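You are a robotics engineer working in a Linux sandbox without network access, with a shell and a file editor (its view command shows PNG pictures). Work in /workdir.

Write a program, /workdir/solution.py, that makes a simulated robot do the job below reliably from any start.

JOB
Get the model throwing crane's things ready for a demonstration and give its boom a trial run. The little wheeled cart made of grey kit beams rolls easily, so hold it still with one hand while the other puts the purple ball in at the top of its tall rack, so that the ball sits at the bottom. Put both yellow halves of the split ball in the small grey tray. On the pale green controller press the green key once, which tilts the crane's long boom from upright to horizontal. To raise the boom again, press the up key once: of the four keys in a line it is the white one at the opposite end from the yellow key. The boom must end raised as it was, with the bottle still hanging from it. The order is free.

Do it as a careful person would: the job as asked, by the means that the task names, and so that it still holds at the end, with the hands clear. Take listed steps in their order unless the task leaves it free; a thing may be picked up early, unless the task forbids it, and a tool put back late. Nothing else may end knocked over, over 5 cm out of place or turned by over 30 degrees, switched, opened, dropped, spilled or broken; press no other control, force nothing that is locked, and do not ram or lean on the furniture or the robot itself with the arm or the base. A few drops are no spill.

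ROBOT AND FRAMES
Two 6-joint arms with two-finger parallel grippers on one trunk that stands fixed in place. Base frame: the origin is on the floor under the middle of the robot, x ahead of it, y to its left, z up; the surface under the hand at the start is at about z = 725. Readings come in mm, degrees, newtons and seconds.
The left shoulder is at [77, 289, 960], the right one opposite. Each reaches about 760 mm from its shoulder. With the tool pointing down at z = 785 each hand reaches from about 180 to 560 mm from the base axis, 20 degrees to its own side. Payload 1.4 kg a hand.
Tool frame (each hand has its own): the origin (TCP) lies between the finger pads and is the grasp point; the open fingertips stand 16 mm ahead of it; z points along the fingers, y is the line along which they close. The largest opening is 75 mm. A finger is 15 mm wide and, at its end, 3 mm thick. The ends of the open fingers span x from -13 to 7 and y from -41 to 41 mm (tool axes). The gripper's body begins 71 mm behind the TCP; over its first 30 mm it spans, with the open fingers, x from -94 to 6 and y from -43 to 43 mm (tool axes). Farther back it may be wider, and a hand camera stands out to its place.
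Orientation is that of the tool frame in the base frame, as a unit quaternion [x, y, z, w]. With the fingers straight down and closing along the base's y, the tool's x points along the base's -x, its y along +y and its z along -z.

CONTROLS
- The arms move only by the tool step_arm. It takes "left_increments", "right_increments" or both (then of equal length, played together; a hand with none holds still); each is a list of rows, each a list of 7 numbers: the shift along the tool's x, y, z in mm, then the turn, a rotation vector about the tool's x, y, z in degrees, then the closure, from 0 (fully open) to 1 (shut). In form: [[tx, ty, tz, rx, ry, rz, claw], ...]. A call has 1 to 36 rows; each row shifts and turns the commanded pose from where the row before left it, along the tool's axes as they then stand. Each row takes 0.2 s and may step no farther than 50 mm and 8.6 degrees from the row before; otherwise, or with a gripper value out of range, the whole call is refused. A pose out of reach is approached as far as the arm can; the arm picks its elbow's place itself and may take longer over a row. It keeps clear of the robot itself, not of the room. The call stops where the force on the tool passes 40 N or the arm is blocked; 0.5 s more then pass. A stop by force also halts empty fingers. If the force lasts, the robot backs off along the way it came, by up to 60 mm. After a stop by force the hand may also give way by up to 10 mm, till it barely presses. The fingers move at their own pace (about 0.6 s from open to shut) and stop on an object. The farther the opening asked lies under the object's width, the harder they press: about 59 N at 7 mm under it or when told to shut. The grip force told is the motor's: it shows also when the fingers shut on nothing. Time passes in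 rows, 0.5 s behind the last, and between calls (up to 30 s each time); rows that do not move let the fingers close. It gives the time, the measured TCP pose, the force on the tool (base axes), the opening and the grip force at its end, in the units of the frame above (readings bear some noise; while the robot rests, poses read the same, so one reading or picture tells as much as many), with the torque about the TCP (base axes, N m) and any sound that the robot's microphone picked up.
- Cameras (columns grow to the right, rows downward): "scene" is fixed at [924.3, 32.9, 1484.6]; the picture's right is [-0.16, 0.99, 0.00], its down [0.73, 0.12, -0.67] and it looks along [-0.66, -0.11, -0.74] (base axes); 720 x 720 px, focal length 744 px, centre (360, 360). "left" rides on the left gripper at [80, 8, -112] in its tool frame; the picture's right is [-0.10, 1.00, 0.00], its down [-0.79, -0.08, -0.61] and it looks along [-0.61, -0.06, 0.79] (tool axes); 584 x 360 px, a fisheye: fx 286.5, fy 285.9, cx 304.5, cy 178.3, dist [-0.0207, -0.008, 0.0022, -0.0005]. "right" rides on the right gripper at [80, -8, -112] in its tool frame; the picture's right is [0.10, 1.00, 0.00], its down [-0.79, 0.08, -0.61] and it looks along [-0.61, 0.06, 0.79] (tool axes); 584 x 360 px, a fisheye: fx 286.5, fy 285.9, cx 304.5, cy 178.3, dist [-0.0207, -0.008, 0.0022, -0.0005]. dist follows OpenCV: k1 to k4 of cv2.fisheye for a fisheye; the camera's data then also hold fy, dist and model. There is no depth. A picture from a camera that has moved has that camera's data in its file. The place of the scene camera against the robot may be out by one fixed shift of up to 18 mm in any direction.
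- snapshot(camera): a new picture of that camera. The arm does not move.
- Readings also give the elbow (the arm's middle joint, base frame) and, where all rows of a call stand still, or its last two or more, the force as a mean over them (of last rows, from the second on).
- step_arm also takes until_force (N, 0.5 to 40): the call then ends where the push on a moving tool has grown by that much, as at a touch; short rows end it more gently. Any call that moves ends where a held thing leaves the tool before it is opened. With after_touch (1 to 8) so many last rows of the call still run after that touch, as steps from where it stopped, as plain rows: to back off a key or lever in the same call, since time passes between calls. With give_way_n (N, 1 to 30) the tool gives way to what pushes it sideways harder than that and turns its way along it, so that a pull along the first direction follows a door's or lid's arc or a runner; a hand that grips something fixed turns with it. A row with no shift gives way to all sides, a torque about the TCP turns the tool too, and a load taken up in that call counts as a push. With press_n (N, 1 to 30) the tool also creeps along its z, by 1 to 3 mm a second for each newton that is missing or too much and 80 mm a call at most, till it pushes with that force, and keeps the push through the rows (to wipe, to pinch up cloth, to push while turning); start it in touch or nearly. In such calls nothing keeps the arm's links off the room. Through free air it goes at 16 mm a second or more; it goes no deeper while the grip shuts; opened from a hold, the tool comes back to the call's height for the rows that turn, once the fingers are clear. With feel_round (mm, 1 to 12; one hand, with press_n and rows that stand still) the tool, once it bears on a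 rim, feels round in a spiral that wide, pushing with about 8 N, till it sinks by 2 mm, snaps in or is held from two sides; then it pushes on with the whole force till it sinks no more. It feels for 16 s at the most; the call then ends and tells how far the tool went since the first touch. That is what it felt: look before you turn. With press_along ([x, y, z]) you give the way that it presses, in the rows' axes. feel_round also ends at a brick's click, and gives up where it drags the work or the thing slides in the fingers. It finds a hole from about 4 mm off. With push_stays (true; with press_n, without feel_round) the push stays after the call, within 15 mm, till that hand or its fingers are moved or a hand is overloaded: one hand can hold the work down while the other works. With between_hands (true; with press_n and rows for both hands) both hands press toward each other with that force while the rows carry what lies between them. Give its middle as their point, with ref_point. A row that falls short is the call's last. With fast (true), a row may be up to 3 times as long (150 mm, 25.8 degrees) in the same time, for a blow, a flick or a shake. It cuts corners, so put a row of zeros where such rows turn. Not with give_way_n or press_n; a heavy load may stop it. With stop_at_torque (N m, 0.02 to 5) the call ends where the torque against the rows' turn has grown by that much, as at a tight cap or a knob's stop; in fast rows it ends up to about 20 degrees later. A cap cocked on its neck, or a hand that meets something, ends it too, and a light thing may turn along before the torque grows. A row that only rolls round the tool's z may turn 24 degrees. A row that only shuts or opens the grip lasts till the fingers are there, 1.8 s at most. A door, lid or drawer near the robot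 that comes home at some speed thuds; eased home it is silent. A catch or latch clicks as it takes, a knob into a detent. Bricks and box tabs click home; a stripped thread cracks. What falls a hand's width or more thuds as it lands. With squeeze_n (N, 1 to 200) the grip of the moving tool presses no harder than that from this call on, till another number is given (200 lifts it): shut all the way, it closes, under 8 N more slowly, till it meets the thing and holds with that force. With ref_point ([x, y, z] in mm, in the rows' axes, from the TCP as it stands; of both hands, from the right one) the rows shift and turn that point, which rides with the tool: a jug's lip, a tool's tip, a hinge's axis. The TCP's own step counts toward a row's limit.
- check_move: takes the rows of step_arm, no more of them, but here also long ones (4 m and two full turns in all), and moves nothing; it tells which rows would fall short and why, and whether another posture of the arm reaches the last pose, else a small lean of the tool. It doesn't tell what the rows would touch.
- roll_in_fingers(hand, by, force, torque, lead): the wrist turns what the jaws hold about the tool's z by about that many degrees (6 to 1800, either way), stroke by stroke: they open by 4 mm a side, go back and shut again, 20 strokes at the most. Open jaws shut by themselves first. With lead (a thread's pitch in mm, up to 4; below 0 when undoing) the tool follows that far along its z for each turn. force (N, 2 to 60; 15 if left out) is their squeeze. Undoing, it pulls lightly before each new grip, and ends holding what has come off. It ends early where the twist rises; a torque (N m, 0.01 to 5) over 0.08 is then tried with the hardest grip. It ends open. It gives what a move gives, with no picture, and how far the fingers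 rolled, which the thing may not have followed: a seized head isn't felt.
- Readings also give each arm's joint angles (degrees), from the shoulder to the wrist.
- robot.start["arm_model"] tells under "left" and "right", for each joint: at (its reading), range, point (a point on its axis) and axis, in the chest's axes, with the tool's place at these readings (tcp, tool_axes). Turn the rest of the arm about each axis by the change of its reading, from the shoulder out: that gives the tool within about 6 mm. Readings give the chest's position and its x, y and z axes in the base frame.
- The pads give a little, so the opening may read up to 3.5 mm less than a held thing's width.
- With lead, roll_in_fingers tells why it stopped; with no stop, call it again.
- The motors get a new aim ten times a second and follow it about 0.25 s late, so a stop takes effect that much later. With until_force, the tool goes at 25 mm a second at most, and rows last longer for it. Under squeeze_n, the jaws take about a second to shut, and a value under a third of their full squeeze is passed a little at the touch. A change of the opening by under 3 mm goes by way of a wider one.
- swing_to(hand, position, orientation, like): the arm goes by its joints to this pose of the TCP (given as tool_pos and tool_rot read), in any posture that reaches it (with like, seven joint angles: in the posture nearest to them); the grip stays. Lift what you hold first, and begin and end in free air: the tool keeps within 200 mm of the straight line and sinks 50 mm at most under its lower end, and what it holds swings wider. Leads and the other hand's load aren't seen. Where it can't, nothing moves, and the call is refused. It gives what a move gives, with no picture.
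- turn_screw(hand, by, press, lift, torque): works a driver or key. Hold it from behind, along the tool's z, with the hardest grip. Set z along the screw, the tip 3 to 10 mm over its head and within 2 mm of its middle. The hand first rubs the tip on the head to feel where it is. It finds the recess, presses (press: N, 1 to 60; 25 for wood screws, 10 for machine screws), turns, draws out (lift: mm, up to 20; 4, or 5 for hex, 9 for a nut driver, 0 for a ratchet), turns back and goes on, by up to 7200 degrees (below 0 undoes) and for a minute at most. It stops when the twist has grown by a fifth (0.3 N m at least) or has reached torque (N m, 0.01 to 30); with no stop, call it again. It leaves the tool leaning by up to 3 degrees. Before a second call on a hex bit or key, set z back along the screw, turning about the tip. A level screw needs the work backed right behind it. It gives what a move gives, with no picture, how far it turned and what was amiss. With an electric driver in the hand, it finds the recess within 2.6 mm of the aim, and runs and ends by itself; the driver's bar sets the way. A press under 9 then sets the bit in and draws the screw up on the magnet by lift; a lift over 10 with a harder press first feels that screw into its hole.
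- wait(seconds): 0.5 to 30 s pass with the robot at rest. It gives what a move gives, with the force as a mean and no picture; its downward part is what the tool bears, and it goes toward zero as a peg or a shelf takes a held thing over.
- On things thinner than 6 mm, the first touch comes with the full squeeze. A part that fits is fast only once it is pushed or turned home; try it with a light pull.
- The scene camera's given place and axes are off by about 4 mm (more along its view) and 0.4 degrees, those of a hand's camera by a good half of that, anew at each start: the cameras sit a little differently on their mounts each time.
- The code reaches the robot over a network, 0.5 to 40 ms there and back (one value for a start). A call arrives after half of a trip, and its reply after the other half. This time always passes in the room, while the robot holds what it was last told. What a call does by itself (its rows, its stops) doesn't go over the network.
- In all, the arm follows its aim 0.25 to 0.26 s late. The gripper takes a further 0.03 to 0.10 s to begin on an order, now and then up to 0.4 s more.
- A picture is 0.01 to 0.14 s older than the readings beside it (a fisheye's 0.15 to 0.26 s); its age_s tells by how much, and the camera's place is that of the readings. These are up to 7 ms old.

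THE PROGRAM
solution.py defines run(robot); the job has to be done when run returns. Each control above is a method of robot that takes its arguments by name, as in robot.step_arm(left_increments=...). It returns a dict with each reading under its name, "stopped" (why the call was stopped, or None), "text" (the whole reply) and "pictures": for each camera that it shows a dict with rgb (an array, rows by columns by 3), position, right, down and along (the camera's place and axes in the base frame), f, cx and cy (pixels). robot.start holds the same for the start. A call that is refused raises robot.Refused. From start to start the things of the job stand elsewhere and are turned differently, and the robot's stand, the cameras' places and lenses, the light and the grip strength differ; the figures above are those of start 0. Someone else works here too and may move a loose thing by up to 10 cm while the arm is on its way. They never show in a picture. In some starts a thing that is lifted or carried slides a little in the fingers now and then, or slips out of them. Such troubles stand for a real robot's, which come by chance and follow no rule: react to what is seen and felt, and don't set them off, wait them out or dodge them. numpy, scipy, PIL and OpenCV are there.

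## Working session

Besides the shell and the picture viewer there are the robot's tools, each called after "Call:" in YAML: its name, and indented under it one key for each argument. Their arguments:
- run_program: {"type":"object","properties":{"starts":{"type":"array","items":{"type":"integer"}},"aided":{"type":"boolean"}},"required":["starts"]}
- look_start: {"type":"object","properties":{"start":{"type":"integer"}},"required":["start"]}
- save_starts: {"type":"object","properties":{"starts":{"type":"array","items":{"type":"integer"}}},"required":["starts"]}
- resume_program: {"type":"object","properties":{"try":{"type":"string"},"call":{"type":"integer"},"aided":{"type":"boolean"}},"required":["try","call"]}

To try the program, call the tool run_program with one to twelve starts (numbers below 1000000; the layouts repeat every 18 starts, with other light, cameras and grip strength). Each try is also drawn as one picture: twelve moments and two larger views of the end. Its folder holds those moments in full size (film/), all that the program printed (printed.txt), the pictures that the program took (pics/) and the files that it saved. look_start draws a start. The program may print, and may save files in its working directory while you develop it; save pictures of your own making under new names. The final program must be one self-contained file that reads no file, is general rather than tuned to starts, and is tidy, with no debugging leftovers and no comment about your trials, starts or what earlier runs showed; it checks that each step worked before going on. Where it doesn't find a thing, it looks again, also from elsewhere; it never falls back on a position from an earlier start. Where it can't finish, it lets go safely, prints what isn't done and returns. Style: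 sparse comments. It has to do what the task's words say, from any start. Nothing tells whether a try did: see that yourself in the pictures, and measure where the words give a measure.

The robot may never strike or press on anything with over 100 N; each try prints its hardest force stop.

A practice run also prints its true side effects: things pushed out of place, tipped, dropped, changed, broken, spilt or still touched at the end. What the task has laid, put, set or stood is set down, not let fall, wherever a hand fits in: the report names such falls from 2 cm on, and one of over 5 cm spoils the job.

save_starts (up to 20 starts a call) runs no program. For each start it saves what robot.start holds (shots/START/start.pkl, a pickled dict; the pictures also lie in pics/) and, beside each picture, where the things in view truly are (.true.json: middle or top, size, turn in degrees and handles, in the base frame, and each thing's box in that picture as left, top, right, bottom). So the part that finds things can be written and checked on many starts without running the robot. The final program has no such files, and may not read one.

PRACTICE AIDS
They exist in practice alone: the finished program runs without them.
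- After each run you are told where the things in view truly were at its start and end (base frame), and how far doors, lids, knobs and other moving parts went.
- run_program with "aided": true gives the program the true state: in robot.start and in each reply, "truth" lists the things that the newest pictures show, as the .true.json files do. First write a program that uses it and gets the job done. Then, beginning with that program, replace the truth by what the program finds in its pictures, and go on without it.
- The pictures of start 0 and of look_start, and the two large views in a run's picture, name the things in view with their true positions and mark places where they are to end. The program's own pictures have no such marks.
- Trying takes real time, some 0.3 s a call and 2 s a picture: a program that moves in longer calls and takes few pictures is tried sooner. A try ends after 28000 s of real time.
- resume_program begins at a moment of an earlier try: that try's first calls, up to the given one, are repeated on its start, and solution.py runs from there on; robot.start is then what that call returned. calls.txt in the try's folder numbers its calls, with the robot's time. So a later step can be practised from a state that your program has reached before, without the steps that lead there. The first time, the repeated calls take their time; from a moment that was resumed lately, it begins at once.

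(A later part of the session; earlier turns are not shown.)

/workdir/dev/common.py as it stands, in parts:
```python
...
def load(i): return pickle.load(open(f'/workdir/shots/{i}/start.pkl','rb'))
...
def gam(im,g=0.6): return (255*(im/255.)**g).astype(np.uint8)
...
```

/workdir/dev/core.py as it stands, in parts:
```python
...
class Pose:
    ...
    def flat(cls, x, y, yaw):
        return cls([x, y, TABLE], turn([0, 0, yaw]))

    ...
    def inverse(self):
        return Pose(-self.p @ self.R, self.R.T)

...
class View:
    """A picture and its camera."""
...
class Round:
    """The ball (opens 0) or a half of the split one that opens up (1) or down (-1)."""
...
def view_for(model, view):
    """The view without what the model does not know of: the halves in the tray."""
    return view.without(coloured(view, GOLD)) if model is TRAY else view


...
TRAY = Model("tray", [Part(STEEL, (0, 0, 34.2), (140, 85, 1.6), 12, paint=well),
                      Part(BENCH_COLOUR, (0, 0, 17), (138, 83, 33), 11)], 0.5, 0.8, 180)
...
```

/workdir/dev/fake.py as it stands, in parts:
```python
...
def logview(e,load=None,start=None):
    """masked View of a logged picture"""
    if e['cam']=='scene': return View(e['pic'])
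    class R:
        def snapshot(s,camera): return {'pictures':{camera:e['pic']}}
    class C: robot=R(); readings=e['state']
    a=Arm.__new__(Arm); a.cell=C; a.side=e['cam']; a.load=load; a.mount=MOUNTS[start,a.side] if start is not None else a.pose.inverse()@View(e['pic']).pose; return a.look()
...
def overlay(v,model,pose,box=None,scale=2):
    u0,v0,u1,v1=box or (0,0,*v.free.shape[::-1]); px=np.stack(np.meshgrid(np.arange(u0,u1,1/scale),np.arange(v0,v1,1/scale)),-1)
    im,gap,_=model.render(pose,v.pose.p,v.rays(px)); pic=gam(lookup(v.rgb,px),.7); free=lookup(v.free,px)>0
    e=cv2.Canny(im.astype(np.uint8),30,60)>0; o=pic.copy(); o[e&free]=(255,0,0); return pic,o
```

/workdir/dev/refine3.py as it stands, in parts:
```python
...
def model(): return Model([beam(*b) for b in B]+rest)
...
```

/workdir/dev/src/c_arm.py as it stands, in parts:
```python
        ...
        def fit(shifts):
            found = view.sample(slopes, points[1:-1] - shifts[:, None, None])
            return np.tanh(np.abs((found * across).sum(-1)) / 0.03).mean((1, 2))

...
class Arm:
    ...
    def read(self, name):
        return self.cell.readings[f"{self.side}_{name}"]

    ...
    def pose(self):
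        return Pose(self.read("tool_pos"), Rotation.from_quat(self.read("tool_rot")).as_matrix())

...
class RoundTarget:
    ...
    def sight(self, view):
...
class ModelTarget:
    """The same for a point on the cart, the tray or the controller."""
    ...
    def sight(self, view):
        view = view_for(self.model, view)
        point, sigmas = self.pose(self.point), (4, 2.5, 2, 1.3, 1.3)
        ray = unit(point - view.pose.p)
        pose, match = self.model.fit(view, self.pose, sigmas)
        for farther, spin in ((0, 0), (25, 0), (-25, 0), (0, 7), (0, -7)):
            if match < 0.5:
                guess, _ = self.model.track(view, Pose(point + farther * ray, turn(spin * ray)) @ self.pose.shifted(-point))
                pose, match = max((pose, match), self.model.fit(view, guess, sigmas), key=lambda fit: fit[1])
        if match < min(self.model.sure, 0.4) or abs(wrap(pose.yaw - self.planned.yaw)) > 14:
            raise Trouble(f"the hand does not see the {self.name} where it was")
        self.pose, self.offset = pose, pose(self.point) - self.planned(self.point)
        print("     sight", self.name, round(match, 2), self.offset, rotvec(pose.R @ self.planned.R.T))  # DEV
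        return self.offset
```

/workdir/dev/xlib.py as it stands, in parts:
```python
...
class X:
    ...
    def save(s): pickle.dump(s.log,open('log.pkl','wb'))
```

View /workdir/runs/040_start1018/film.png

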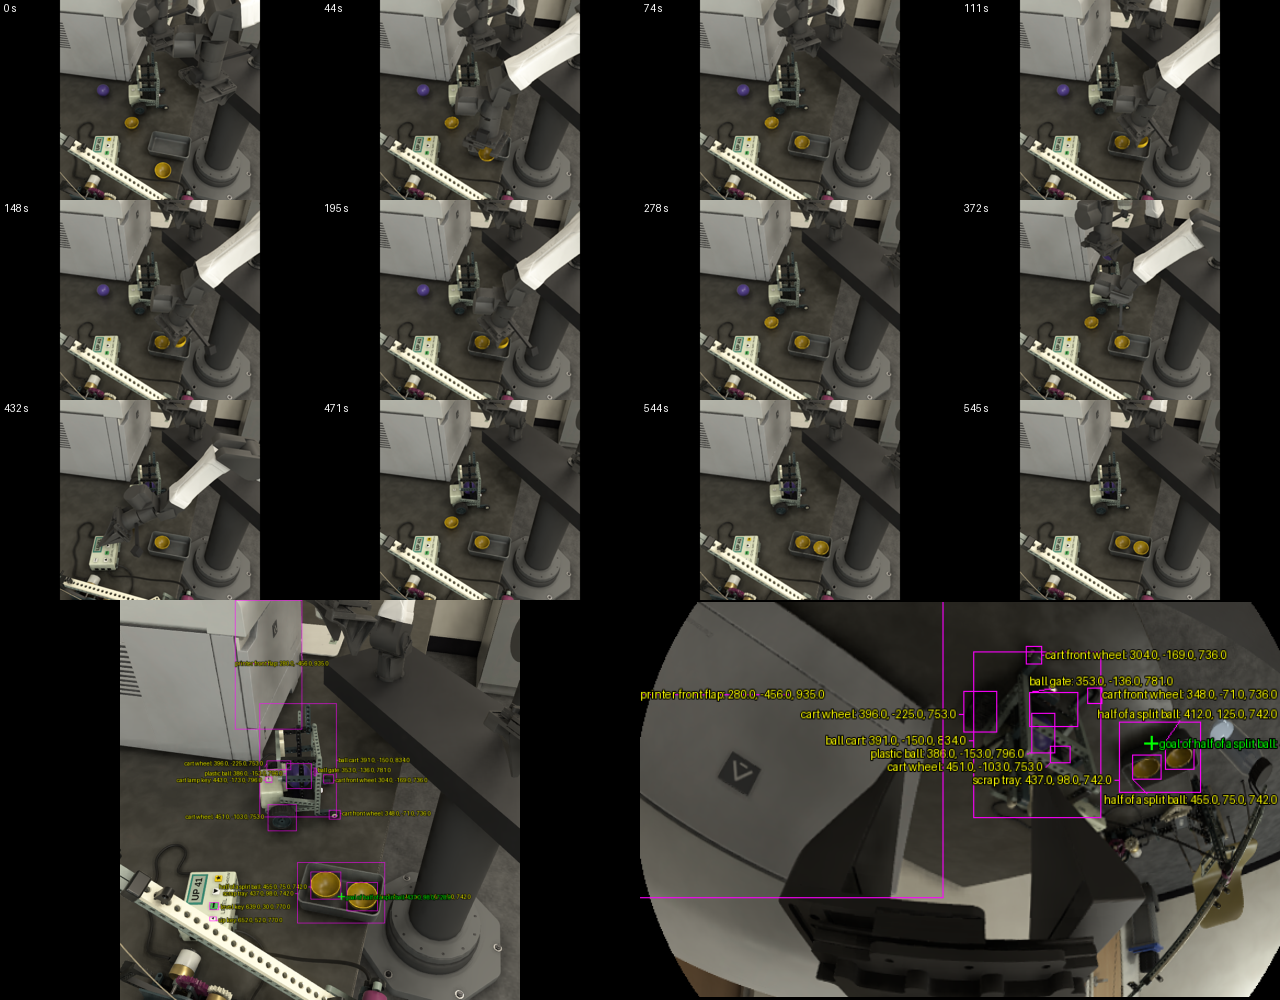

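```bash
cd /workdir/dev; cat ../runs/040_start1018/pics/064_left.json | head -c 700; echo; grep -n "def view_for" -A12 src/*.py; grep -n "def plan_stow" -A28 src/e_opts.py; sed -n '/^class Model/,/^def /p' src/b_vision.py; grep -n "TRAY = " -B6 -A8 src/b_zmodels.py
```

```text
{"position": [401.0, 229.0, 926.1], "right": [0.9952, 0.0937, 0.0267], "down": [0.0364, -0.612, 0.79], "along": [0.0903, -0.7853, -0.6125], "f": 286.5, "cx": 304.5, "cy": 178.3, "fy": 285.9, "dist": [-0.0207, -0.008, 0.0022, -0.0005], "model": "fisheye", "age_s": 0.182}
src/b_wround.py:30:def view_for(model, view):
src/b_wround.py-31-    """The view without what the model does not know of: the halves in the tray."""
src/b_wround.py-32-    return view.without(coloured(view, GOLD)) if model is TRAY else view
src/b_wround.py-33-
src/b_wround.py-34-
src/b_wround.py-35-def fit_round(view, outline, start, opens, spread):
src/b_wround.py-36-    """Fits a ball (opens is zero) or a half that opens that way to an outline; returns its centre and support."""
src/b_wround.py-37-    rays, eye = view.rays(outline), view.pose.p
src/b_wround.py-38-    pixel = np.linalg.norm(start - eye) / view.focal[0]
src/b_wround.py-39-
src/b_wround.py-40-    def miss(x):
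src/b_wround.py-41-        towards, axis = x[:3] - eye, turn([x[3], x[4], 0]) @ opens
src/b_wround.py-42-        nearest = rays * (rays @ towards)[:, None] - towards
53:def plan_stow(cell, arm, half, picked):
54-    """Where in the tray the half goes, leaning little from how it lay when it was picked."""
55-    options, tray = [], cell.places[TRAY]
56-    for heading, tilt, roll in itertools.product(range(-120, 121, 10), range(-5, 46, 5), (-20, 0, 20)):
57-        R = aim(arm.heading_to(tray.p) + heading, tilt, roll)
58-        lean = np.degrees(np.arccos(np.clip(R[2] @ picked.R[2], -1, 1)))
59-        for slot in np.array([(x, 0, 6.0 if half.opens < 0 else 31.0) for x in (-31, 31)]):
60-            crowding = sum(max(0, 56 - np.linalg.norm((slot - at)[:2])) for at in cell.stowed)
61-            cost = 0.02 * abs(tilt - 5) + 30 * R[2, 1] ** 2 + (max(0, lean - 12) / 15) ** 2 + 0.3 * crowding
62-            options.append(option(cost, R, tray(slot), half.in_tool, 75 * UP - 10 * R[:, 2]))
63-    return arm.choose(options, cell.obstacles(arm, but=[half, BENCH]), 60, [BENCH], loaded=False)
64-
65-
66-def plan_hold(cell, arm):
67-    options, cart = [], cell.places[CART]
68-    for skew, tilt in itertools.product(range(0, 61, 5), range(50, 76, 5)):
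69-        R = cart.R @ POST_LEAN @ aim(skew, tilt, 0)
70-        options.append(option(0.03 * skew + 0.05 * abs(tilt - 65), R, cart(POST), POST_IN_TOOL, -80 * R[:, 2]))
71-    return arm.choose(options, cell.obstacles(arm, but=[CART]), 36, cell.boxes(CART))
72-
73-
74-def plan_drop(cell, arm):
75-    options, mouth = [], cell.places[CART](MOUTH)
76-    for heading, tilt, roll in itertools.product(range(-60, 61, 15), range(0, 41, 8), range(-90, 91, 15)):
77-        R = aim(arm.heading_to(mouth) + heading, tilt, roll)
78-        if abs(R[2, 1]) < 0.3 and (tilt or not heading):
79-            options.append(option(0.02 * tilt + 2 * abs(R[2, 1]), R, mouth, arm.load.in_tool, 65 * UP))
80-    return arm.choose(options, cell.obstacles(arm), 62)
81-
class Model:
    """The look of a thing, in a frame that stands on the bench; a match of sure or more is the thing."""

    def __init__(self, name, parts, sure, grain=1.3, period=360):
        self.name, self.parts, self.sure, self.grain, self.period = name, parts, sure, grain, period
        self.corners = np.vstack([part.pose(SIGNS * part.half) for part in parts])
        self.middle = self.corners.mean(0)

    def render(self, pose, eye, rays):
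        """Colours along the rays, which rays meet the thing, and the point of it that each shows or passes."""
        shape = rays.shape[:2]
        eye, rays = pose.inverse()(eye), rays.reshape(-1, 3) @ pose.R
        depth, image = np.full(len(rays), np.inf), np.tile(np.float32(BENCH_COLOUR), (len(rays), 1))
        for part in self.parts:
            towards = part.pose.p - eye
            cone = np.sqrt(max(0, 1 - (part.half @ part.half) / (towards @ towards)))
            near = np.flatnonzero(rays @ unit(towards) > cone - (cone == 0))
            hit, t, normal, colour = part.meet(eye, rays[near])
            front = t < depth[near[hit]]
            index = near[hit[front]]
            depth[index] = t[front]
            image[index] = colour[front] * (0.72 + 0.28 * normal[front, 2:])
        mask = np.isfinite(depth).reshape(shape)
        gap, nearest = ndimage.distance_transform_edt(~mask, return_indices=True)
        depth = np.where(mask.any(), depth.reshape(shape)[tuple(nearest)], 1.0)
        return image.reshape(*shape, 3), gap if mask.any() else gap + 1e3, eye + rays.reshape(*shape, 3) * depth[..., None]

    def expect(self, view, pose, sigma):
        """Points of the thing that the view should show, with their contrast."""
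        step = 2 if sigma > 1.9 else 1
        box, pad = view.project(pose(self.corners)), 5 * sigma
        low = np.maximum(box.min(0) - pad, 0).astype(int)
        high = np.minimum(box.max(0) + pad, view.free.shape[::-1]).astype(int)
        if (high - low).min() < 12:
            return np.zeros((0, 3)), np.zeros((0, 3))
        pixels = np.stack(np.meshgrid(np.arange(low[0], high[0], step), np.arange(low[1], high[1], step)), -1)
        image, gap, points = self.render(pose, view.pose.p, view.rays(pixels))
        free = view.free[pixels[..., 1], pixels[..., 0]]
        wanted = contrast(image, free, sigma / step)
        use = (gap <= 1.5 * sigma / step + 1) & (free > 0)
        thin = max(1, int(use.sum()) // 9000)
        return points[use][::thin], wanted[use][::thin]

    def fit(self, view, guess, sigmas, slack=(20, 20, 20, 4, 4, 4), start=None):
        """Refines a pose, coarse to fine; slack is how far it may be off. Returns it with its match, 0 to 1."""
        pose, match, slack = start or guess, 0.0, np.array(slack, float)
        for sigma in sigmas:
            points, wanted = self.expect(view, pose, sigma)
            if len(points) < 200:
                return pose, 0.0
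            seen, slope_y, slope_x = view.layer(sigma)
            for _ in range(7):
                pivot, room = pose(self.middle), pose(points)
                pixels = view.project(room)
                moves = [room + 0.1 * a for a in (X, Y, Z)] + [room + np.cross(np.radians(0.1) * a, room - pivot) for a in (X, Y, Z)]
                flow = np.stack([view.project(m) - pixels for m in moves], -1) * 10
                J = lookup(slope_x, pixels)[..., None] * flow[:, None, 0] + lookup(slope_y, pixels)[..., None] * flow[:, None, 1]
                found = lookup(seen, pixels)
                match = float((found * wanted).sum() / np.sqrt((found ** 2).sum() * (wanted ** 2).sum() + 1e-9))
                error = wanted * max(match, 0.6) - found
                weight = 40 / len(points) / (1 + (error ** 2).mean(1, keepdims=True))
                JW = (J * weight[..., None]).reshape(-1, 6).T
                drift = np.r_[pivot - guess(self.middle), rotvec(pose.R @ guess.R.T)]
                step = 1.5 * np.linalg.solve(JW @ J.reshape(-1, 6) + np.diag(0.2 / slack ** 2),
                                             JW @ error.ravel() - 0.2 * drift / slack ** 2)
                spin = turn(step[3:])
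                pose = Pose(pivot + step[:3] + spin @ (pose.p - pivot), spin @ pose.R)
        return pose, match

    def track(self, view, guess, reach=48):
        """Finds the thing near where it is expected in a hand camera's picture."""
        points, wanted = self.expect(view, guess, 2.5)
        if len(points) < 200:
            return guess, 0.0
        stamp = np.zeros((*view.free.shape, 3), np.float32)
        u, v = np.clip(view.project(guess(points)).round().astype(int), 0, np.array(view.free.shape[::-1]) - 1).T
        stamp[v, u] = wanted
        seen = np.pad(view.layer(2.5)[0], ((reach, reach), (reach, reach), (0, 0)))
        scores = cv2.matchTemplate(seen, stamp, cv2.TM_CCORR)
        middle = np.array([u.mean(), v.mean()])
        fits = []
        for row, column in peaks(scores, 3, 9):
            swing = Rotation.align_vectors([view.rays(middle + [column - reach, row - reach])], [view.rays(middle)])[0]
            start = Pose(view.pose.p + swing.apply(guess.p - view.pose.p), swing.as_matrix() @ guess.R)
            fits.append(self.fit(view, guess, (4, 2.5), start=start))
        return self.fit(view, guess, (2, 1.3, 1.3), start=max(fits, key=lambda f: f[1])[0])

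    def search(self, view, spot):
        """Finds the thing, turned any way, on the stretch of bench around a spot."""
        cell, side, turns = 2.5, 56, np.arange(0, self.period, 8 * self.grain)
        level = self.corners[self.corners[:, 2] < 85].mean(0)
        span = np.arange(-side - 46, side + 47) * cell
        grid = np.stack(np.meshgrid(span + spot[0], span + spot[1], [TABLE + level[2]]), -1)[:, :, 0]
        seen = contrast(view.sample(view.rgb, grid), view.sample(view.free, grid), self.grain)
        power, spot = (seen ** 2).sum(2), grid.mean((0, 1))
        rays = unit(spot + grid[:2 * side + 1, :2 * side + 1] - grid[side, side] - view.pose.p)
        scores = []
        for yaw in turns:
            pose = Pose(spot - turn([0, 0, yaw]) @ level, turn([0, 0, yaw]))
            image, gap, points = self.render(pose, view.pose.p, rays)
            use = ((gap < 3) & (points[..., 2] < 85)).astype(np.float32)
            stamp = contrast(image, np.ones_like(use), self.grain) * use[..., None]
            energy = cv2.matchTemplate(power, use, cv2.TM_CCORR) + 0.3 * use.sum()
            scores.append(cv2.matchTemplate(seen, stamp, cv2.TM_CCORR) / np.sqrt(energy * (stamp ** 2).sum() + 1e-3))
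        fits = []
        for k, row, column in peaks(np.array(scores), 4, (3, 9, 9)):
            R = turn([0, 0, turns[k]])
            guess = Pose(grid[row + side, column + side] - R @ level, R)
            fits.append(self.fit(view, guess, (4, 4, 2.5, 2) if self.grain > 1 else (2, 1.3), view.slack))
        return self.stand(view, max(fits, key=lambda f: f[1] * self.shown(view, f[0]))[0])

    def locate(self, view, last=None):
        """The thing's place, or None if it isn't seen. Where it last stood, a part of it is enough."""
        fits = [self.stand(view, last)] if last else []
        for spot in sorted(SPOTS, key=lambda spot: np.linalg.norm(spot - (last.p[:2] if last else SPOTS.mean(0)))):
            if any(match > self.sure + 0.04 for _, match in fits):
                break
            fits.append(self.search(view, spot))
        for place, match in sorted(fits, key=lambda fit: -fit[1]):
            stayed = last and np.linalg.norm(place.p - last.p) < 40 and abs(wrap(place.yaw - last.yaw, self.period)) < 10
            if match > self.sure * (0.7 if stayed else 1):
                return place
        return None

    def shown(self, view, pose):
        return view.sample(view.free, pose(self.corners)).mean() ** 0.5

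    def stand(self, view, guess):
        """Refines the place of the thing standing on the bench; returns it with its match."""
        pose, match = self.fit(view, guess, (2, 1.3, 1.0), view.slack)
        upright = Rotation.align_vectors([UP], [pose.R[:, 2]])[0].as_matrix()
        eye, R = view.pose.p, turn([0, 0, bearing(upright @ pose.R[:, 0])])
        ray = upright @ (pose(self.middle) - eye)
        middle = eye + ray * (TABLE + self.middle[2] - eye[2]) / ray[2]
        return Pose(middle - R @ self.middle, R), match * self.shown(view, pose)


def peaks(scores, count, apart):
78-CONTROLLER = Model("controller", [
79-    Part(PALE, (0.2, 0.2, 23.5), (108, 77.8, 38.6), 1.3), Part(PALE, (0.2, 0.2, 42), (105.8, 75.6, 4), 3, paint=panel),
80-    Part((144, 148, 126), (34.7, -38.7, 32.3), (23, 0.4, 10), 0.1), Part(SOCKET, (-43, -38.7, 14.7), (11.8, 0.4, 13), 0.1),
81-    *(Part(SOCKET, (-53.7, y, 12.9), (3, 10, 12.8), 0.1) for y in (-19.3, 0.5, 20.3)),
82-    *(Part((95, 116, 124), (x, y, 5.9), (38.2, 9, 7.8), 4.5) for x in (-29.5, 29.5) for y in (-40.1, 40.3)),
83-    *(Part(colour, (*centre, 45.3), (12.1, 12.1, 4), 1.2, paint=panel) for centre, colour, _ in KEYS)], 0.49)
84:TRAY = Model("tray", [Part(STEEL, (0, 0, 34.2), (140, 85, 1.6), 12, paint=well),
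85-                      Part(BENCH_COLOUR, (0, 0, 17), (138, 83, 33), 11)], 0.5, 0.8, 180)
86-WORDS = {word: blur(-np.pad(lettering(word, width, 22), 2), 1.3) for word, width in (("UP", 40), ("LEVEL", 84))}
87-
88-
89-def read_display(view, controller):
90-    """The word on the controller's display, or None."""
91-    controller, _ = CONTROLLER.fit(view, controller, (2, 1.3, 1.0), view.slack)
92-    spots = controller(DISPLAY + np.stack(np.meshgrid(np.arange(-26, 26, 0.5), np.arange(9, -9, -0.5), [0]), -1)[:, :, 0])
```

```bash
cd /workdir/dev; python - <<'E'
from PIL import Image
import numpy as np
from common import gam
fs=['064','068','076','082','285','288']
ims=[gam(np.array(Image.open(f'/workdir/runs/040_start1018/pics/{f}_left.png').convert('RGB')),.7) for f in fs]
Image.fromarray(np.vstack([np.hstack(ims[i:i+2]) for i in (0,2,4)]).astype(np.uint8)).save('/workdir/pics/m1018.png')
E
cat src/d_cell.py
```

```text
# ---------------------------------------------------------------- the bench

WORLD = Pose([0, 0, 0])
BENCH = Box(WORLD, (-900, -900, 0), (1500, 900, TABLE))
STAND = [Box(WORLD, (-150, -420, 0), (150, 420, 885)), Box.rod((0, 0, 885), (0, 0, 1400), 45)]
UNSEEN = [Box(WORLD, (440, -900, 0), (1500, 900, 1500)), Box(WORLD, (300, -900, 0), (440, -250, 1150)),
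          Box(WORLD, (300, 300, 0), (440, 900, 1150))]
BODIES = {
    CART: [((-59, -40, 0), (49, 44, 163)), ((-22, 26, 160), (18, 35, 178)), ((32, -28, 160), (48, 3, 213)),
           ((-43, 40, 0), (31, 87, 74)), ((-84, 16, 0), (72, 72, 57)), ((-65, -75, 0), (52, -38, 32)),
           ((40, 15, 55), (62, 82, 97))],
    CONTROLLER: [((-56, -45, 0), (56, 45, 47))],
    TRAY: [((-70, -43, 0), (70, -40, 35)), ((-70, 40, 0), (70, 43, 35)),
           ((-70, -43, 0), (-67, 43, 35)), ((67, -43, 0), (70, 43, 35))]}
SEAT = np.array([0.0, -6.0, 71.0])


def fixtures(controller):
    """What stands around the controller: the crane with its cable and the room that its boom sweeps, and the printer."""
    crane = controller @ Pose([-251, -232, 0], turn([0, 0, 74]))
    cable = controller([(-72, -32, 13), (-121, -132, 80), (-157, -200, 143), (-188, -239, 167)])
    printer = controller @ Pose([380, -61, 0], turn([0, 0, 77]))
    return ([Box(crane, (-260, -62, -200), (420, 62, 260), 8), Box(crane, (-260, -30, 0), (800, 30, 750), 15),
             Box(crane, (-40, -100, 0), (100, 0, 20)), Box(printer, (0, -450, 0), (450, 0, 410), 8)]
            + [Box.rod(a, b, 10) for a, b in zip(cable, cable[1:])])


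def in_tray(tray, centre):
    return (np.abs(tray.inverse()(centre) - [0, 0, 15]) < [58, 32, 35]).all()


def in_rack(view, cart):
    """Whether the picture shows the ball at the bottom of the rack."""
    rows, columns = np.nonzero(coloured(view, PURPLE))
    towards = cart(SEAT) - view.pose.p
    gap = np.linalg.norm(np.cross(view.rays(np.c_[columns, rows]), towards), axis=1)
    disc = np.pi * (RADIUS * view.focal[0] / np.linalg.norm(towards)) ** 2
    return (gap < RADIUS + 8).sum() > max(0.08 * disc, 0.85 * (gap < 2.5 * RADIUS).sum())


class Cell:
    """The robot and what it knows of the bench."""

    def __init__(self, robot):
        self.robot, self.readings = robot, robot.start
        self.arms = self.left, self.right = Arm(self, "left"), Arm(self, "right")
        self.places, self.anchor = {}, None
        self.shift, self.sightings = np.zeros(3), 0
        self.ball, self.racked = None, False
        self.halves, self.stowed, self.hints = [], [], []
        self.reached, self.clicks, self.misses = [], 0, 0

    def step(self, **arguments):
        self.readings = self.robot.step_arm(**arguments)
        self.clicks += self.readings.get("heard", "").count("click")
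        return self.readings["stopped"]

    def wait(self, seconds):
        self.readings = self.robot.wait(seconds=seconds)

    def recentre(self, offset):
        """Corrects the scene camera's place, and all that it has shown, by what a hand has seen from close by."""
        self.sightings += 1
        by = offset * [1, 1, 0] / self.sightings
        self.shift = self.shift + by
        self.places = {model: place.shifted(by) for model, place in self.places.items()}
        self.anchor = self.anchor.shifted(by)
        for thing in filter(None, [self.ball, *self.halves]):
            thing.centre = thing.centre + by

    def carrier(self, name):
        return next((arm for arm in self.arms if arm.load and arm.load.name == name), None)

    def boxes(self, thing):
        if isinstance(thing, Model):
            return [Box(self.places[thing], low, high) for low, high in BODIES[thing]]
        if thing.opens > 0:
            return [Box.rod(thing.centre - 12 * UP + [x, y, 0], thing.centre - 12 * UP - [x, y, 0], 12)
                    for x, y in ((14, 0), (10, 10), (0, 14), (-10, 10))]
        return [Box.rod(thing.centre, thing.centre, RADIUS)]

    def obstacles(self, arm, but=()):
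        stowed = [Round(self.places[TRAY](at), 1, 1) for at in self.stowed]
        things = [thing for thing in [*self.places, self.ball, *self.halves, *stowed] if thing and thing not in but]
        boxes = STAND + [box for thing in things for box in self.boxes(thing)]
        boxes += fixtures(self.anchor) if self.anchor else UNSEEN
        if CART not in self.places:
            boxes.append(Box(WORLD, (200, -500, 0), (900, 500, TABLE + 215)))
        if "arm" not in but:
            boxes += (self.right if arm is self.left else self.left).outline()
        return boxes + [BENCH] * (BENCH not in but)

    def scene(self):
        view = View(self.robot.snapshot(camera="scene")["pictures"]["scene"])
        view.pose = view.pose.shifted(self.shift)
        for arm in self.arms:
            if arm.load:
                view.hide_ball(arm.pose(arm.load.in_tool), RADIUS + 35)
        return view

    def views(self):
        """Pictures for as long as more are wanted: the scene camera's, then the hands' of likely spots and of the rest."""
        yield self.scene()
        for arm in self.arms:
            arm.park()
        yield self.scene()
        for spot in self.hints + [np.array([x, y, TABLE]) for x in (440, 580) for y in (80, -80, -240, 240)]:
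            yield from self.looks_at(spot)

    def looks_at(self, spot):
        """A hand camera's picture of a spot, if a hand gets there."""
        plan, arm = min(((plan_look(self, arm, spot), arm) for arm in self.arms), key=lambda way: way[0].cost)
        print("     look", spot, arm.side, round(plan.cost, 1))  # DEV
        if plan.cost < 15:
            arm.travel(plan.posture)
            view = self.aligned(arm.look(), spot)
            arm.park()
            yield view

    def aligned(self, view, spot):
        """Brings a hand camera's picture into line with the scene camera's, by a known thing near the spot."""
        for model, place in sorted(self.places.items(), key=lambda item: np.linalg.norm(item[1].p - spot)):
            pose, match = model.track(view_for(model, view), place)
            print("     align", model.name, round(match, 2), pose.p - place.p, rotvec(pose.R @ place.R.T))  # DEV
            if match > model.sure + 0.1 and np.linalg.norm(rotvec(pose.R @ place.R.T)) < 9:
                view.pose = place @ pose.inverse() @ view.pose
                break
        return view

    def survey(self, *wanted):
        """Looks the bench over till the wanted things are seen, and notes where all that is seen stands."""
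        missing = {*wanted, *(model.name for model in BODIES if model not in self.places)}
        missing -= {arm.load.name for arm in self.arms if arm.load}
        for view in self.views():
            self.hints = []
            for name, note in (*((model.name, partial(self.note_place, model)) for model in BODIES),
                               ("ball", self.note_ball), ("half", self.note_halves)):
                if name in missing or view.dist is None:
                    seen, hints = note(view)
                    missing -= {name} if seen else set()
                    self.hints += hints if name in missing else []
            self.anchor = self.anchor or self.places.get(CONTROLLER)
            print("   survey", missing, {m.name[:4]: (*p.p[:2].round().astype(int).tolist(), round(p.yaw)) for m, p in self.places.items()}, self.ball and self.ball.centre, self.racked, *[f"{h.centre}{h.opens}" for h in self.halves], "in", *self.stowed)  # DEV
            if not missing:
                return
        raise Trouble("cannot find the " + " and the ".join(sorted(missing)))

    # Each of these returns whether the view has shown its thing, and else where a closer look is worth while.

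    def note_place(self, model, view):
        last = self.places.get(model)
        place = model.locate(view_for(model, view), last)
        if place:
            self.places[model] = place
        return place is not None, [last.p] if last else []

    def note_ball(self, view):
        found = find_rounds(view, PURPLE, [0])[:1]
        support = found[0].support if found else 0
        if support < 0.8 and CART in self.places and in_rack(view, self.places[CART]):
            self.ball, self.racked = None, True
        elif support > (0.8 if self.racked else 0.6):
            self.ball, self.racked = found[0], False
        return self.racked or support > 0.6, [ball.centre for ball in found or filter(None, [self.ball])]

    def note_halves(self, view):
        tray, free = self.places.get(TRAY), 2 - any(arm.load and arm.load.opens for arm in self.arms)
        found = find_rounds(view, GOLD, [1, -1])[:free]
        inside = [half for half in found if tray and in_tray(tray, half.centre)]
        outside = [half for half in found if half not in inside]
        self.halves = [half for half in outside if half.support > 0.55]
        if len(inside) > len(self.stowed) or len(inside) + len(self.halves) == free:
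            self.stowed = [tray.inverse()(half.centre) for half in inside]
        del self.stowed[free - len(self.halves):]
        return bool(self.halves) or len(self.stowed) == free, [half.centre for half in outside] + ([tray.p] if tray else [])
```

View /workdir/pics/m1018.png

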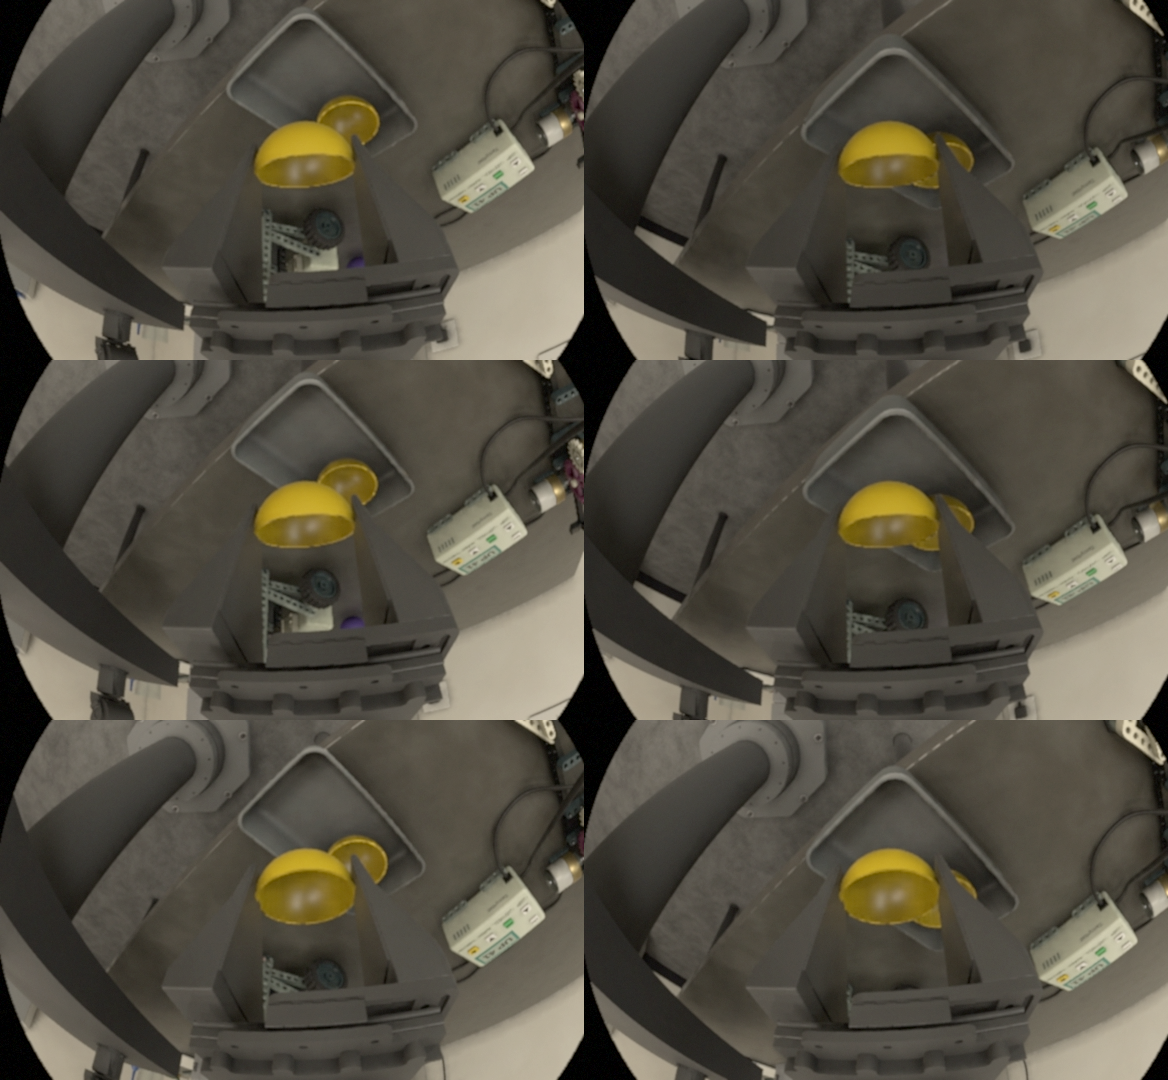

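Call:
save_starts:
  starts: [1018,1017]

```text
shots/1018: start.pkl, pics/000_scene.true.json, pics/000_right.true.json, pics/000_left.true.json
shots/1017: start.pkl, pics/000_scene.true.json, pics/000_right.true.json, pics/000_left.true.json
```

```bash
cd /workdir/dev; sed -n '/^class View/,/^class Part/p' src/b_vision.py | head -90; cat common.py | head -30; grep -n "def well" -A12 src/b_zmodels.py; grep -n "class Round" -A12 src/b_wround.py; cut -c1-60 ../runs/040_start1017/calls.txt | awk '{d=$2-p; if(d>8) print $0, d; p=$2}'
```

```text
class View:
    """A picture and its camera."""

    def __init__(self, picture):
        self.rgb = picture["rgb"]
        axes = np.array([picture["right"], picture["down"], picture["along"]]).T
        self.pose = Pose(picture["position"], Rotation.from_matrix(axes).as_matrix())
        self.focal = np.array([picture["f"], picture.get("fy", picture["f"])])
        self.centre = np.array([picture["cx"], picture["cy"]]) - 0.5
        self.dist = picture.get("dist")
        self.free = np.ones(self.rgb.shape[:2], np.uint8)
        self.layers = {}
        self.slack = (40, 40, 8, 0.05, 0.05, 15) if self.dist is None else (40, 40, 20, 3, 3, 15)
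        if self.dist is not None:
            rows, columns = np.indices(self.free.shape)
            self.free[np.hypot(columns - self.centre[0], rows - self.centre[1]) > 1.03 * self.focal[0]] = 0

    def _stretch(self, angle):
        return np.polyval([*self.dist[::-1], 1], angle ** 2)

    def project(self, points):
        v = (np.asarray(points, float) - self.pose.p) @ self.pose.R
        if self.dist is None:
            return self.centre + self.focal * v[..., :2] / np.maximum(v[..., 2:], 1)
        off = np.linalg.norm(v[..., :2], axis=-1, keepdims=True) + 1e-9
        angle = np.minimum(np.arctan2(off, v[..., 2:]), 1.7)
        return self.centre + self.focal * v[..., :2] / off * angle * self._stretch(angle)

    def rays(self, pixels):
        v = (np.asarray(pixels, float) - self.centre) / self.focal
        off = np.linalg.norm(v, axis=-1, keepdims=True) + 1e-9
        angle = np.arctan(off) if self.dist is None else off / self._stretch(off / self._stretch(off / self._stretch(off)))
        return np.concatenate([v / off * np.sin(angle), np.cos(angle)], -1) @ self.pose.R.T

    def at_height(self, pixels, z):
        rays = self.rays(pixels)
        return self.pose.p + rays * (z - self.pose.p[2]) / rays[..., 2:]

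    def sample(self, image, points):
        return lookup(image, self.project(points))

    def layer(self, sigma):
        """The picture's contrast at one scale, with its slopes down and to the right."""
        if sigma not in self.layers:
            seen = contrast(self.rgb, self.free, sigma)
            self.layers[sigma] = (seen, *np.gradient(seen, axis=(0, 1)))
        return self.layers[sigma]

    def without(self, mask):
        view = copy.copy(self)
        view.free, view.layers = self.free * ~ndimage.binary_dilation(mask, iterations=3), {}
        return view

    def hide_ball(self, centre, radius):
        self.hide(centre + radius * unit([v for v in itertools.product((-1, 0, 1), repeat=3) if any(v)]))

    def hide(self, corners):
        """Marks what lies behind a convex body as not to be used."""
        share = np.linspace(0, 0.5, 3)[:, None, None, None]
        points = (corners[:, None] * share + corners[None] * (1 - share)).reshape(-1, 3)
        cv2.fillConvexPoly(self.free, cv2.convexHull(self.project(points).round().astype(np.int32)), 0)


def lookup(image, pixels):
    flat = np.asarray(pixels, np.float32).reshape(-1, 2)
    padded = np.zeros((-(-len(flat) // 256) * 256, 2), np.float32)
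    padded[:len(flat)] = flat
    values = cv2.remap(image, padded.reshape(-1, 256, 2), None, cv2.INTER_LINEAR)
    return values.reshape(-1, *image.shape[2:])[:len(flat)].reshape(pixels.shape[:-1] + image.shape[2:])


def blur(image, sigma):
    return cv2.GaussianBlur(image, (0, 0), sigma).reshape(image.shape)


def contrast(rgb, free, sigma):
    """Local contrast at one scale, which light and colour cast hardly change."""
    weight = free.astype(np.float32)[..., None]
    logs = np.log(rgb.astype(np.float32) + 25) * weight
    band = blur(logs, sigma) / (blur(weight, sigma) + 1e-4) - blur(logs, 2.5 * sigma) / (blur(weight, 2.5 * sigma) + 1e-4)
    power = blur((band ** 2).mean(2, keepdims=True) * weight, 4 * sigma) / (blur(weight, 4 * sigma) + 1e-4)
    return band / np.sqrt(power + 0.03 ** 2) * weight


class Part:
import pickle, json, numpy as np, glob, os
def load(i): return pickle.load(open(f'/workdir/shots/{i}/start.pkl','rb'))
def truth(i):
    T={}
    for c in ('scene','left','right'):
        for t in json.load(open(f'/workdir/shots/{i}/pics/000_{c}.true.json'))['things']:
            l=T.setdefault(t['name'],[])
            key=t.get('centre',t.get('top'))
            if not any(u.get('centre',u.get('top'))==key for u in l): l.append(t)
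    return T
def proj(c,P):
    d=np.asarray(P,float)-np.asarray(c['position']); x,y,z=d@np.asarray(c['right']),d@np.asarray(c['down']),d@np.asarray(c['along'])
    if 'dist' not in c: return np.stack([c['cx']+c['f']*x/z,c['cy']+c['f']*y/z],-1)
    r=np.hypot(x,y); th=np.arctan2(r,z); k=c['dist']; td=th*(1+k[0]*th**2+k[1]*th**4+k[2]*th**6+k[3]*th**8)
    return np.stack([c['cx']+c['f']*td*x/r,c['cy']+c['fy']*td*y/r],-1)
def rays(c,uv):
    uv=np.asarray(uv,float); x=(uv[...,0]-c['cx'])/c['f']; y=(uv[...,1]-c['cy'])/c.get('fy',c['f'])
    if 'dist' in c:
        td=np.hypot(x,y)+1e-9; th=td.copy(); k=c['dist']
        for _ in range(6): th=td/(1+k[0]*th**2+k[1]*th**4+k[2]*th**6+k[3]*th**8)
        v=np.stack([np.sin(th)*x/td,np.sin(th)*y/td,np.cos(th)],-1)
    else:
        v=np.stack([x,y,np.ones_like(x)],-1); v/=np.linalg.norm(v,axis=-1,keepdims=True)
    return v@np.array([c['right'],c['down'],c['along']])
def onplane(c,uv,z):
    r=rays(c,uv); p=np.asarray(c['position']); return p+r*((z-p[2])/r[...,2:3])
from PIL import Image
import cv2
np.set_printoptions(precision=1,suppress=True,linewidth=200)
def runlog(r):
16:def well(part, at, direction):
17-    """The inside of the tray, as seen through its top."""
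18-    core = part.half[:2] - part.corner
19-    rim = np.linalg.norm(np.maximum(np.abs(at[:, :2]) - core, 0), axis=1, keepdims=True) > part.corner - 2.6
20-    floor = at[:, :2] + direction[:, :2] * 30 / np.abs(direction[:, 2:])
21-    wall = np.linalg.norm(np.maximum(np.abs(floor) - core + 3, 0), axis=1, keepdims=True) > part.corner - 3
22-    return part.colour * np.where(rim, 1, np.where(wall, 0.57, 0.65))
23-
24-
25-CART_BEAMS = [
26-    (GREY, (33, 39, 156.5), (-45, 39, 156.5), Y), (GREY, (33, 40, 109), (-45.5, 40, 109), Y),
27-    (IVORY, (15, 31, 170), (15, 31, 52), Y), (IVORY, (-15.5, 30.5, 170), (-15.5, 31.5, 52), Y),
28-    (BLACK, (-47.5, 32, 155.5), (-50.5, -26, 155.5), X), (BLUE, (-47.5, 33, 108.5), (-50.5, -25, 108.5), X),
6:class Round:
7-    """The ball (opens 0) or a half of the split one that opens up (1) or down (-1)."""
8-
9-    def __init__(self, centre, opens, support):
10-        self.centre, self.opens, self.support = centre, opens, support
11-        self.name, self.colour = ("half", GOLD) if opens else ("ball", PURPLE)
12-        self.in_tool = np.array([2.0, 0, 16] if opens < 0 else [-6.0, 0, 1])
13-
14-    @property
15-    def middle(self):
16-        return self.centre - 0.35 * RADIUS * self.opens * UP
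17-
18-
2 21.8 s step_arm 20.9
5 40.4 s step_arm 16.1
41 110.2 s snapshot 9.1
42 125.5 s step_arm 15.3
87 236.8 s snapshot 9.4
88 252.0 s step_arm 15.2
92 269.4 s step_arm 10.8
116 317.2 s step_arm 10.1
140 370.3 s step_arm 11.5
155 414.6 s step_arm 10.7
173 462.5 s snapshot 9.7
174 478.0 s step_arm 15.5
```

```bash
cd /workdir/dev; cat > t71.py <<'E'
from fake import *
import sys
def picof(run,start,name):
    d=f'/workdir/runs/{run:03d}_start{start}/pics/{name}'; p=json.load(open(d+'.json')); p['rgb']=np.array(Image.open(d+'.png').convert('RGB')); return p
def handview(run,start,name,load_=None,opening=50):
    side=name.split('_')[1]; st=load(start); tool0=Pose(st[side+'_tool_pos'],Rotation.from_quat(st[side+'_tool_rot']).as_matrix())
    nominal=tool0.inverse()@View(st['pictures'][side]).pose; p=picof(run,start,name); tool=View(p).pose@nominal.inverse()
    return logview(dict(cam=side,pic=p,state={side+'_tool_pos':tool.p,side+'_tool_rot':Rotation.from_matrix(tool.R).as_quat(),side+'_gripper_width':opening}),load_,start)
if __name__=='__main__':
    half=Round(np.zeros(3),1,1); ims=[]
    for a,b in (('064','068'),('076','082'),('088','095'),('285','288')):
        t=ModelTarget(TRAY,Pose.flat(440,96,138),np.array([31,0,31.]))
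        for n in (a,b):
            v=handview(40,1018,n+'_left',half); t.sight(v)
            if n in('064','068','288'): ims.append(overlay(view_for(TRAY,v),TRAY,t.pose,(180,0,460,220),2)[1])
    Image.fromarray(np.hstack(ims).astype(np.uint8)).save('/workdir/pics/o1018.png')
E
python t71.py
```

```text
     sight tray 0.72 [-4.2  3.6  2.3] [3.1 0.5 2.5]
     sight tray 0.5 [ 11.9 -16.  -18.1] [ 2.9 -1.4  2.6]
     sight tray 0.72 [-5.2  1.6  1.9] [3.1 0.5 2.1]
     sight tray 0.54 [-8.6 10.8 20.6] [4.  7.3 0.7]
     sight tray 0.71 [-5.2  2.   1.9] [3.1 0.4 2.1]
     sight tray 0.52 [ 10.4 -18.2 -20.1] [ 2.4 -2.6  2.9]
     sight tray 0.8 [-3.4  4.4  2.5] [ 3.9 -0.1  2.5]
     sight tray 0.72 [-3.1  4.6  2.2] [ 4.1 -0.1  2.4]
```

View /workdir/pics/o1018.png

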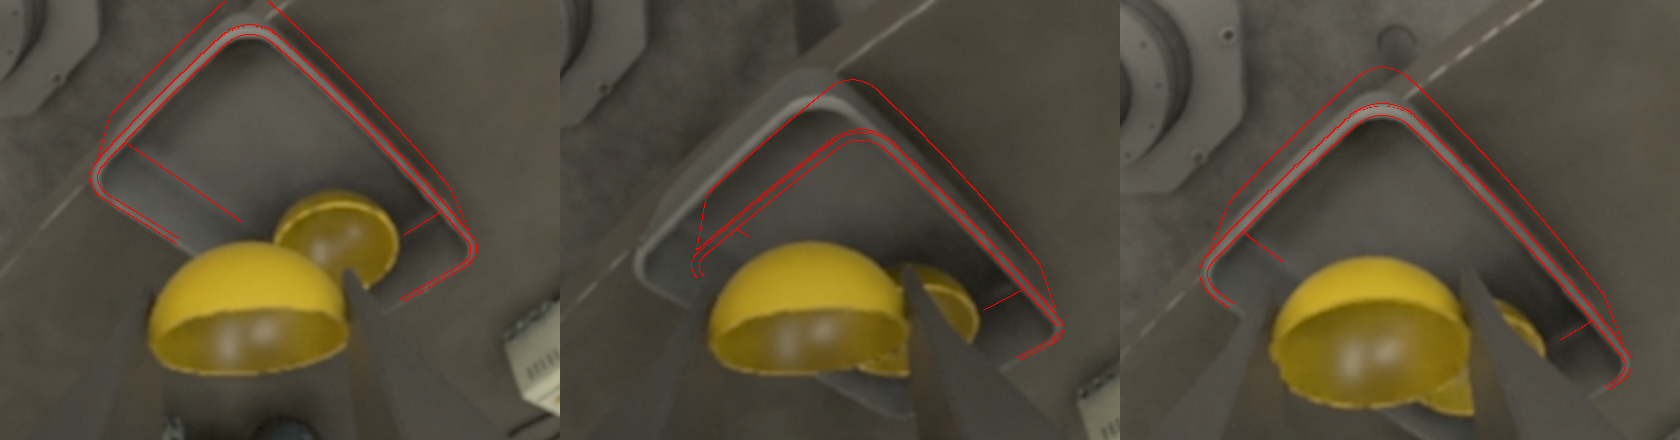

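```bash
cd /workdir/dev; python - <<'E'
p='src/c_arm.py'; s=open(p).read()
a='''        pose, match = self.model.fit(view, self.pose, sigmas)
'''; assert s.count(a)==1
s=s.replace(a,'''        pose, match = max((self.model.fit(view, self.pose, sigmas[first:]) for first in (0, 2)), key=lambda fit: fit[1])
''')
open(p,'w').write(s)
E
./build.sh; python t71.py; sed -n '/^def runlog/,/^def mont/p' common.py; cat harness.py | head -60; ls ../runs | grep -E "^0(29|27|25)"
```

```text
     sight tray 0.72 [-4.2  3.6  2.3] [3.1 0.5 2.5]
     sight tray 0.7 [-3.6  2.7  0.4] [1.6 0.5 2.6]
     sight tray 0.72 [-5.2  1.6  1.9] [3.1 0.5 2.1]
     sight tray 0.7 [-4.2  0.8  1.1] [1.8 0.4 2.3]
     sight tray 0.71 [-5.2  2.   1.9] [3.1 0.4 2.1]
     sight tray 0.7 [-4.4  0.6  0.8] [1.7 0.4 2.4]
     sight tray 0.8 [-3.4  4.4  2.5] [ 3.9 -0.1  2.5]
     sight tray 0.72 [-3.1  4.7  2.3] [ 4.1 -0.1  2.4]
def runlog(r):
    d=glob.glob(f'/workdir/runs/{r:03d}_*')[0]
    return pickle.load(open(glob.glob(d+'/**/log.pkl',recursive=True)[0],'rb'))
def gam(im,g=0.6): return (255*(im/255.)**g).astype(np.uint8)
def mont(ims,cols,name='a',scale=1):
import sys, pickle, contextlib, traceback, time
import numpy as np
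np.set_printoptions(precision=1,suppress=True,linewidth=200)
class Rec:
    """robot proxy that logs every call"""
    def __init__(s,robot): s._r=robot; s.start=robot.start; s.Refused=robot.Refused; s.log=[]; s.last=robot.start; s.tag=''; s.calls=[]
    def __getattr__(s,name):
        def call(**kw):
            r=getattr(s._r,name)(**kw)
            if name=='snapshot':
                s.log.append(dict(cam=kw['camera'],tag=s.tag,pic=r['pictures'][kw['camera']],truth=r.get('truth'),call=len(s.calls)+1,state={k:v for k,v in s.last.items() if k not in('pictures','truth','text','arm_model')}))
            elif 'clock' in r:
                s.last=r
                if r['stopped'] or 'sound' in r['text'] or 'heard' in r['text']: print('  !!',len(s.calls)+1,r['stopped'],[l for l in r['text'].split('\n') if not l.startswith(('left_','right_','chest','clock','left j','right j'))])
            s.calls.append((name,kw,{k:v for k,v in r.items() if k not in('pictures','truth')}))
            return r
        return call
def wrap_run(robot,fn):
    rec=Rec(robot); t=time.time()
    with open('out.txt','w',buffering=1) as f, contextlib.redirect_stdout(f):
        try: fn(rec)
        except Exception: traceback.print_exc(file=f)
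        print('real',round(time.time()-t))
    import cv2
    for e in rec.log: e['pic']=dict(e['pic'],rgb=cv2.imencode('.webp',e['pic']['rgb'],[cv2.IMWRITE_WEBP_QUALITY,101])[1])
    pickle.dump(rec.log,open('log.pkl','wb')); pickle.dump(rec.calls,open('calls.pkl','wb'))
    print(open('out.txt').read()[-150:])
def which(robot):
    import os,re; return int(re.search(r"start(\d+)",os.getcwd()).group(1))
    p=robot.start['pictures']['scene']['position']
    return min(range(18),key=lambda i:np.linalg.norm(pickle.load(open(f'/workdir/shots/{i}/start.pkl','rb'))['pictures']['scene']['position']-p))
025_start100
025_start101
025_start102
025_start104
025_start105
025_start25
025_start31
025_start54
027_start102
027_start104
027_start105
027_start106
027_start54
029_start306
029_start307
029_start308
029_start309
029_start310
029_start311
029_start312
029_start313
029_start314
029_start315
```

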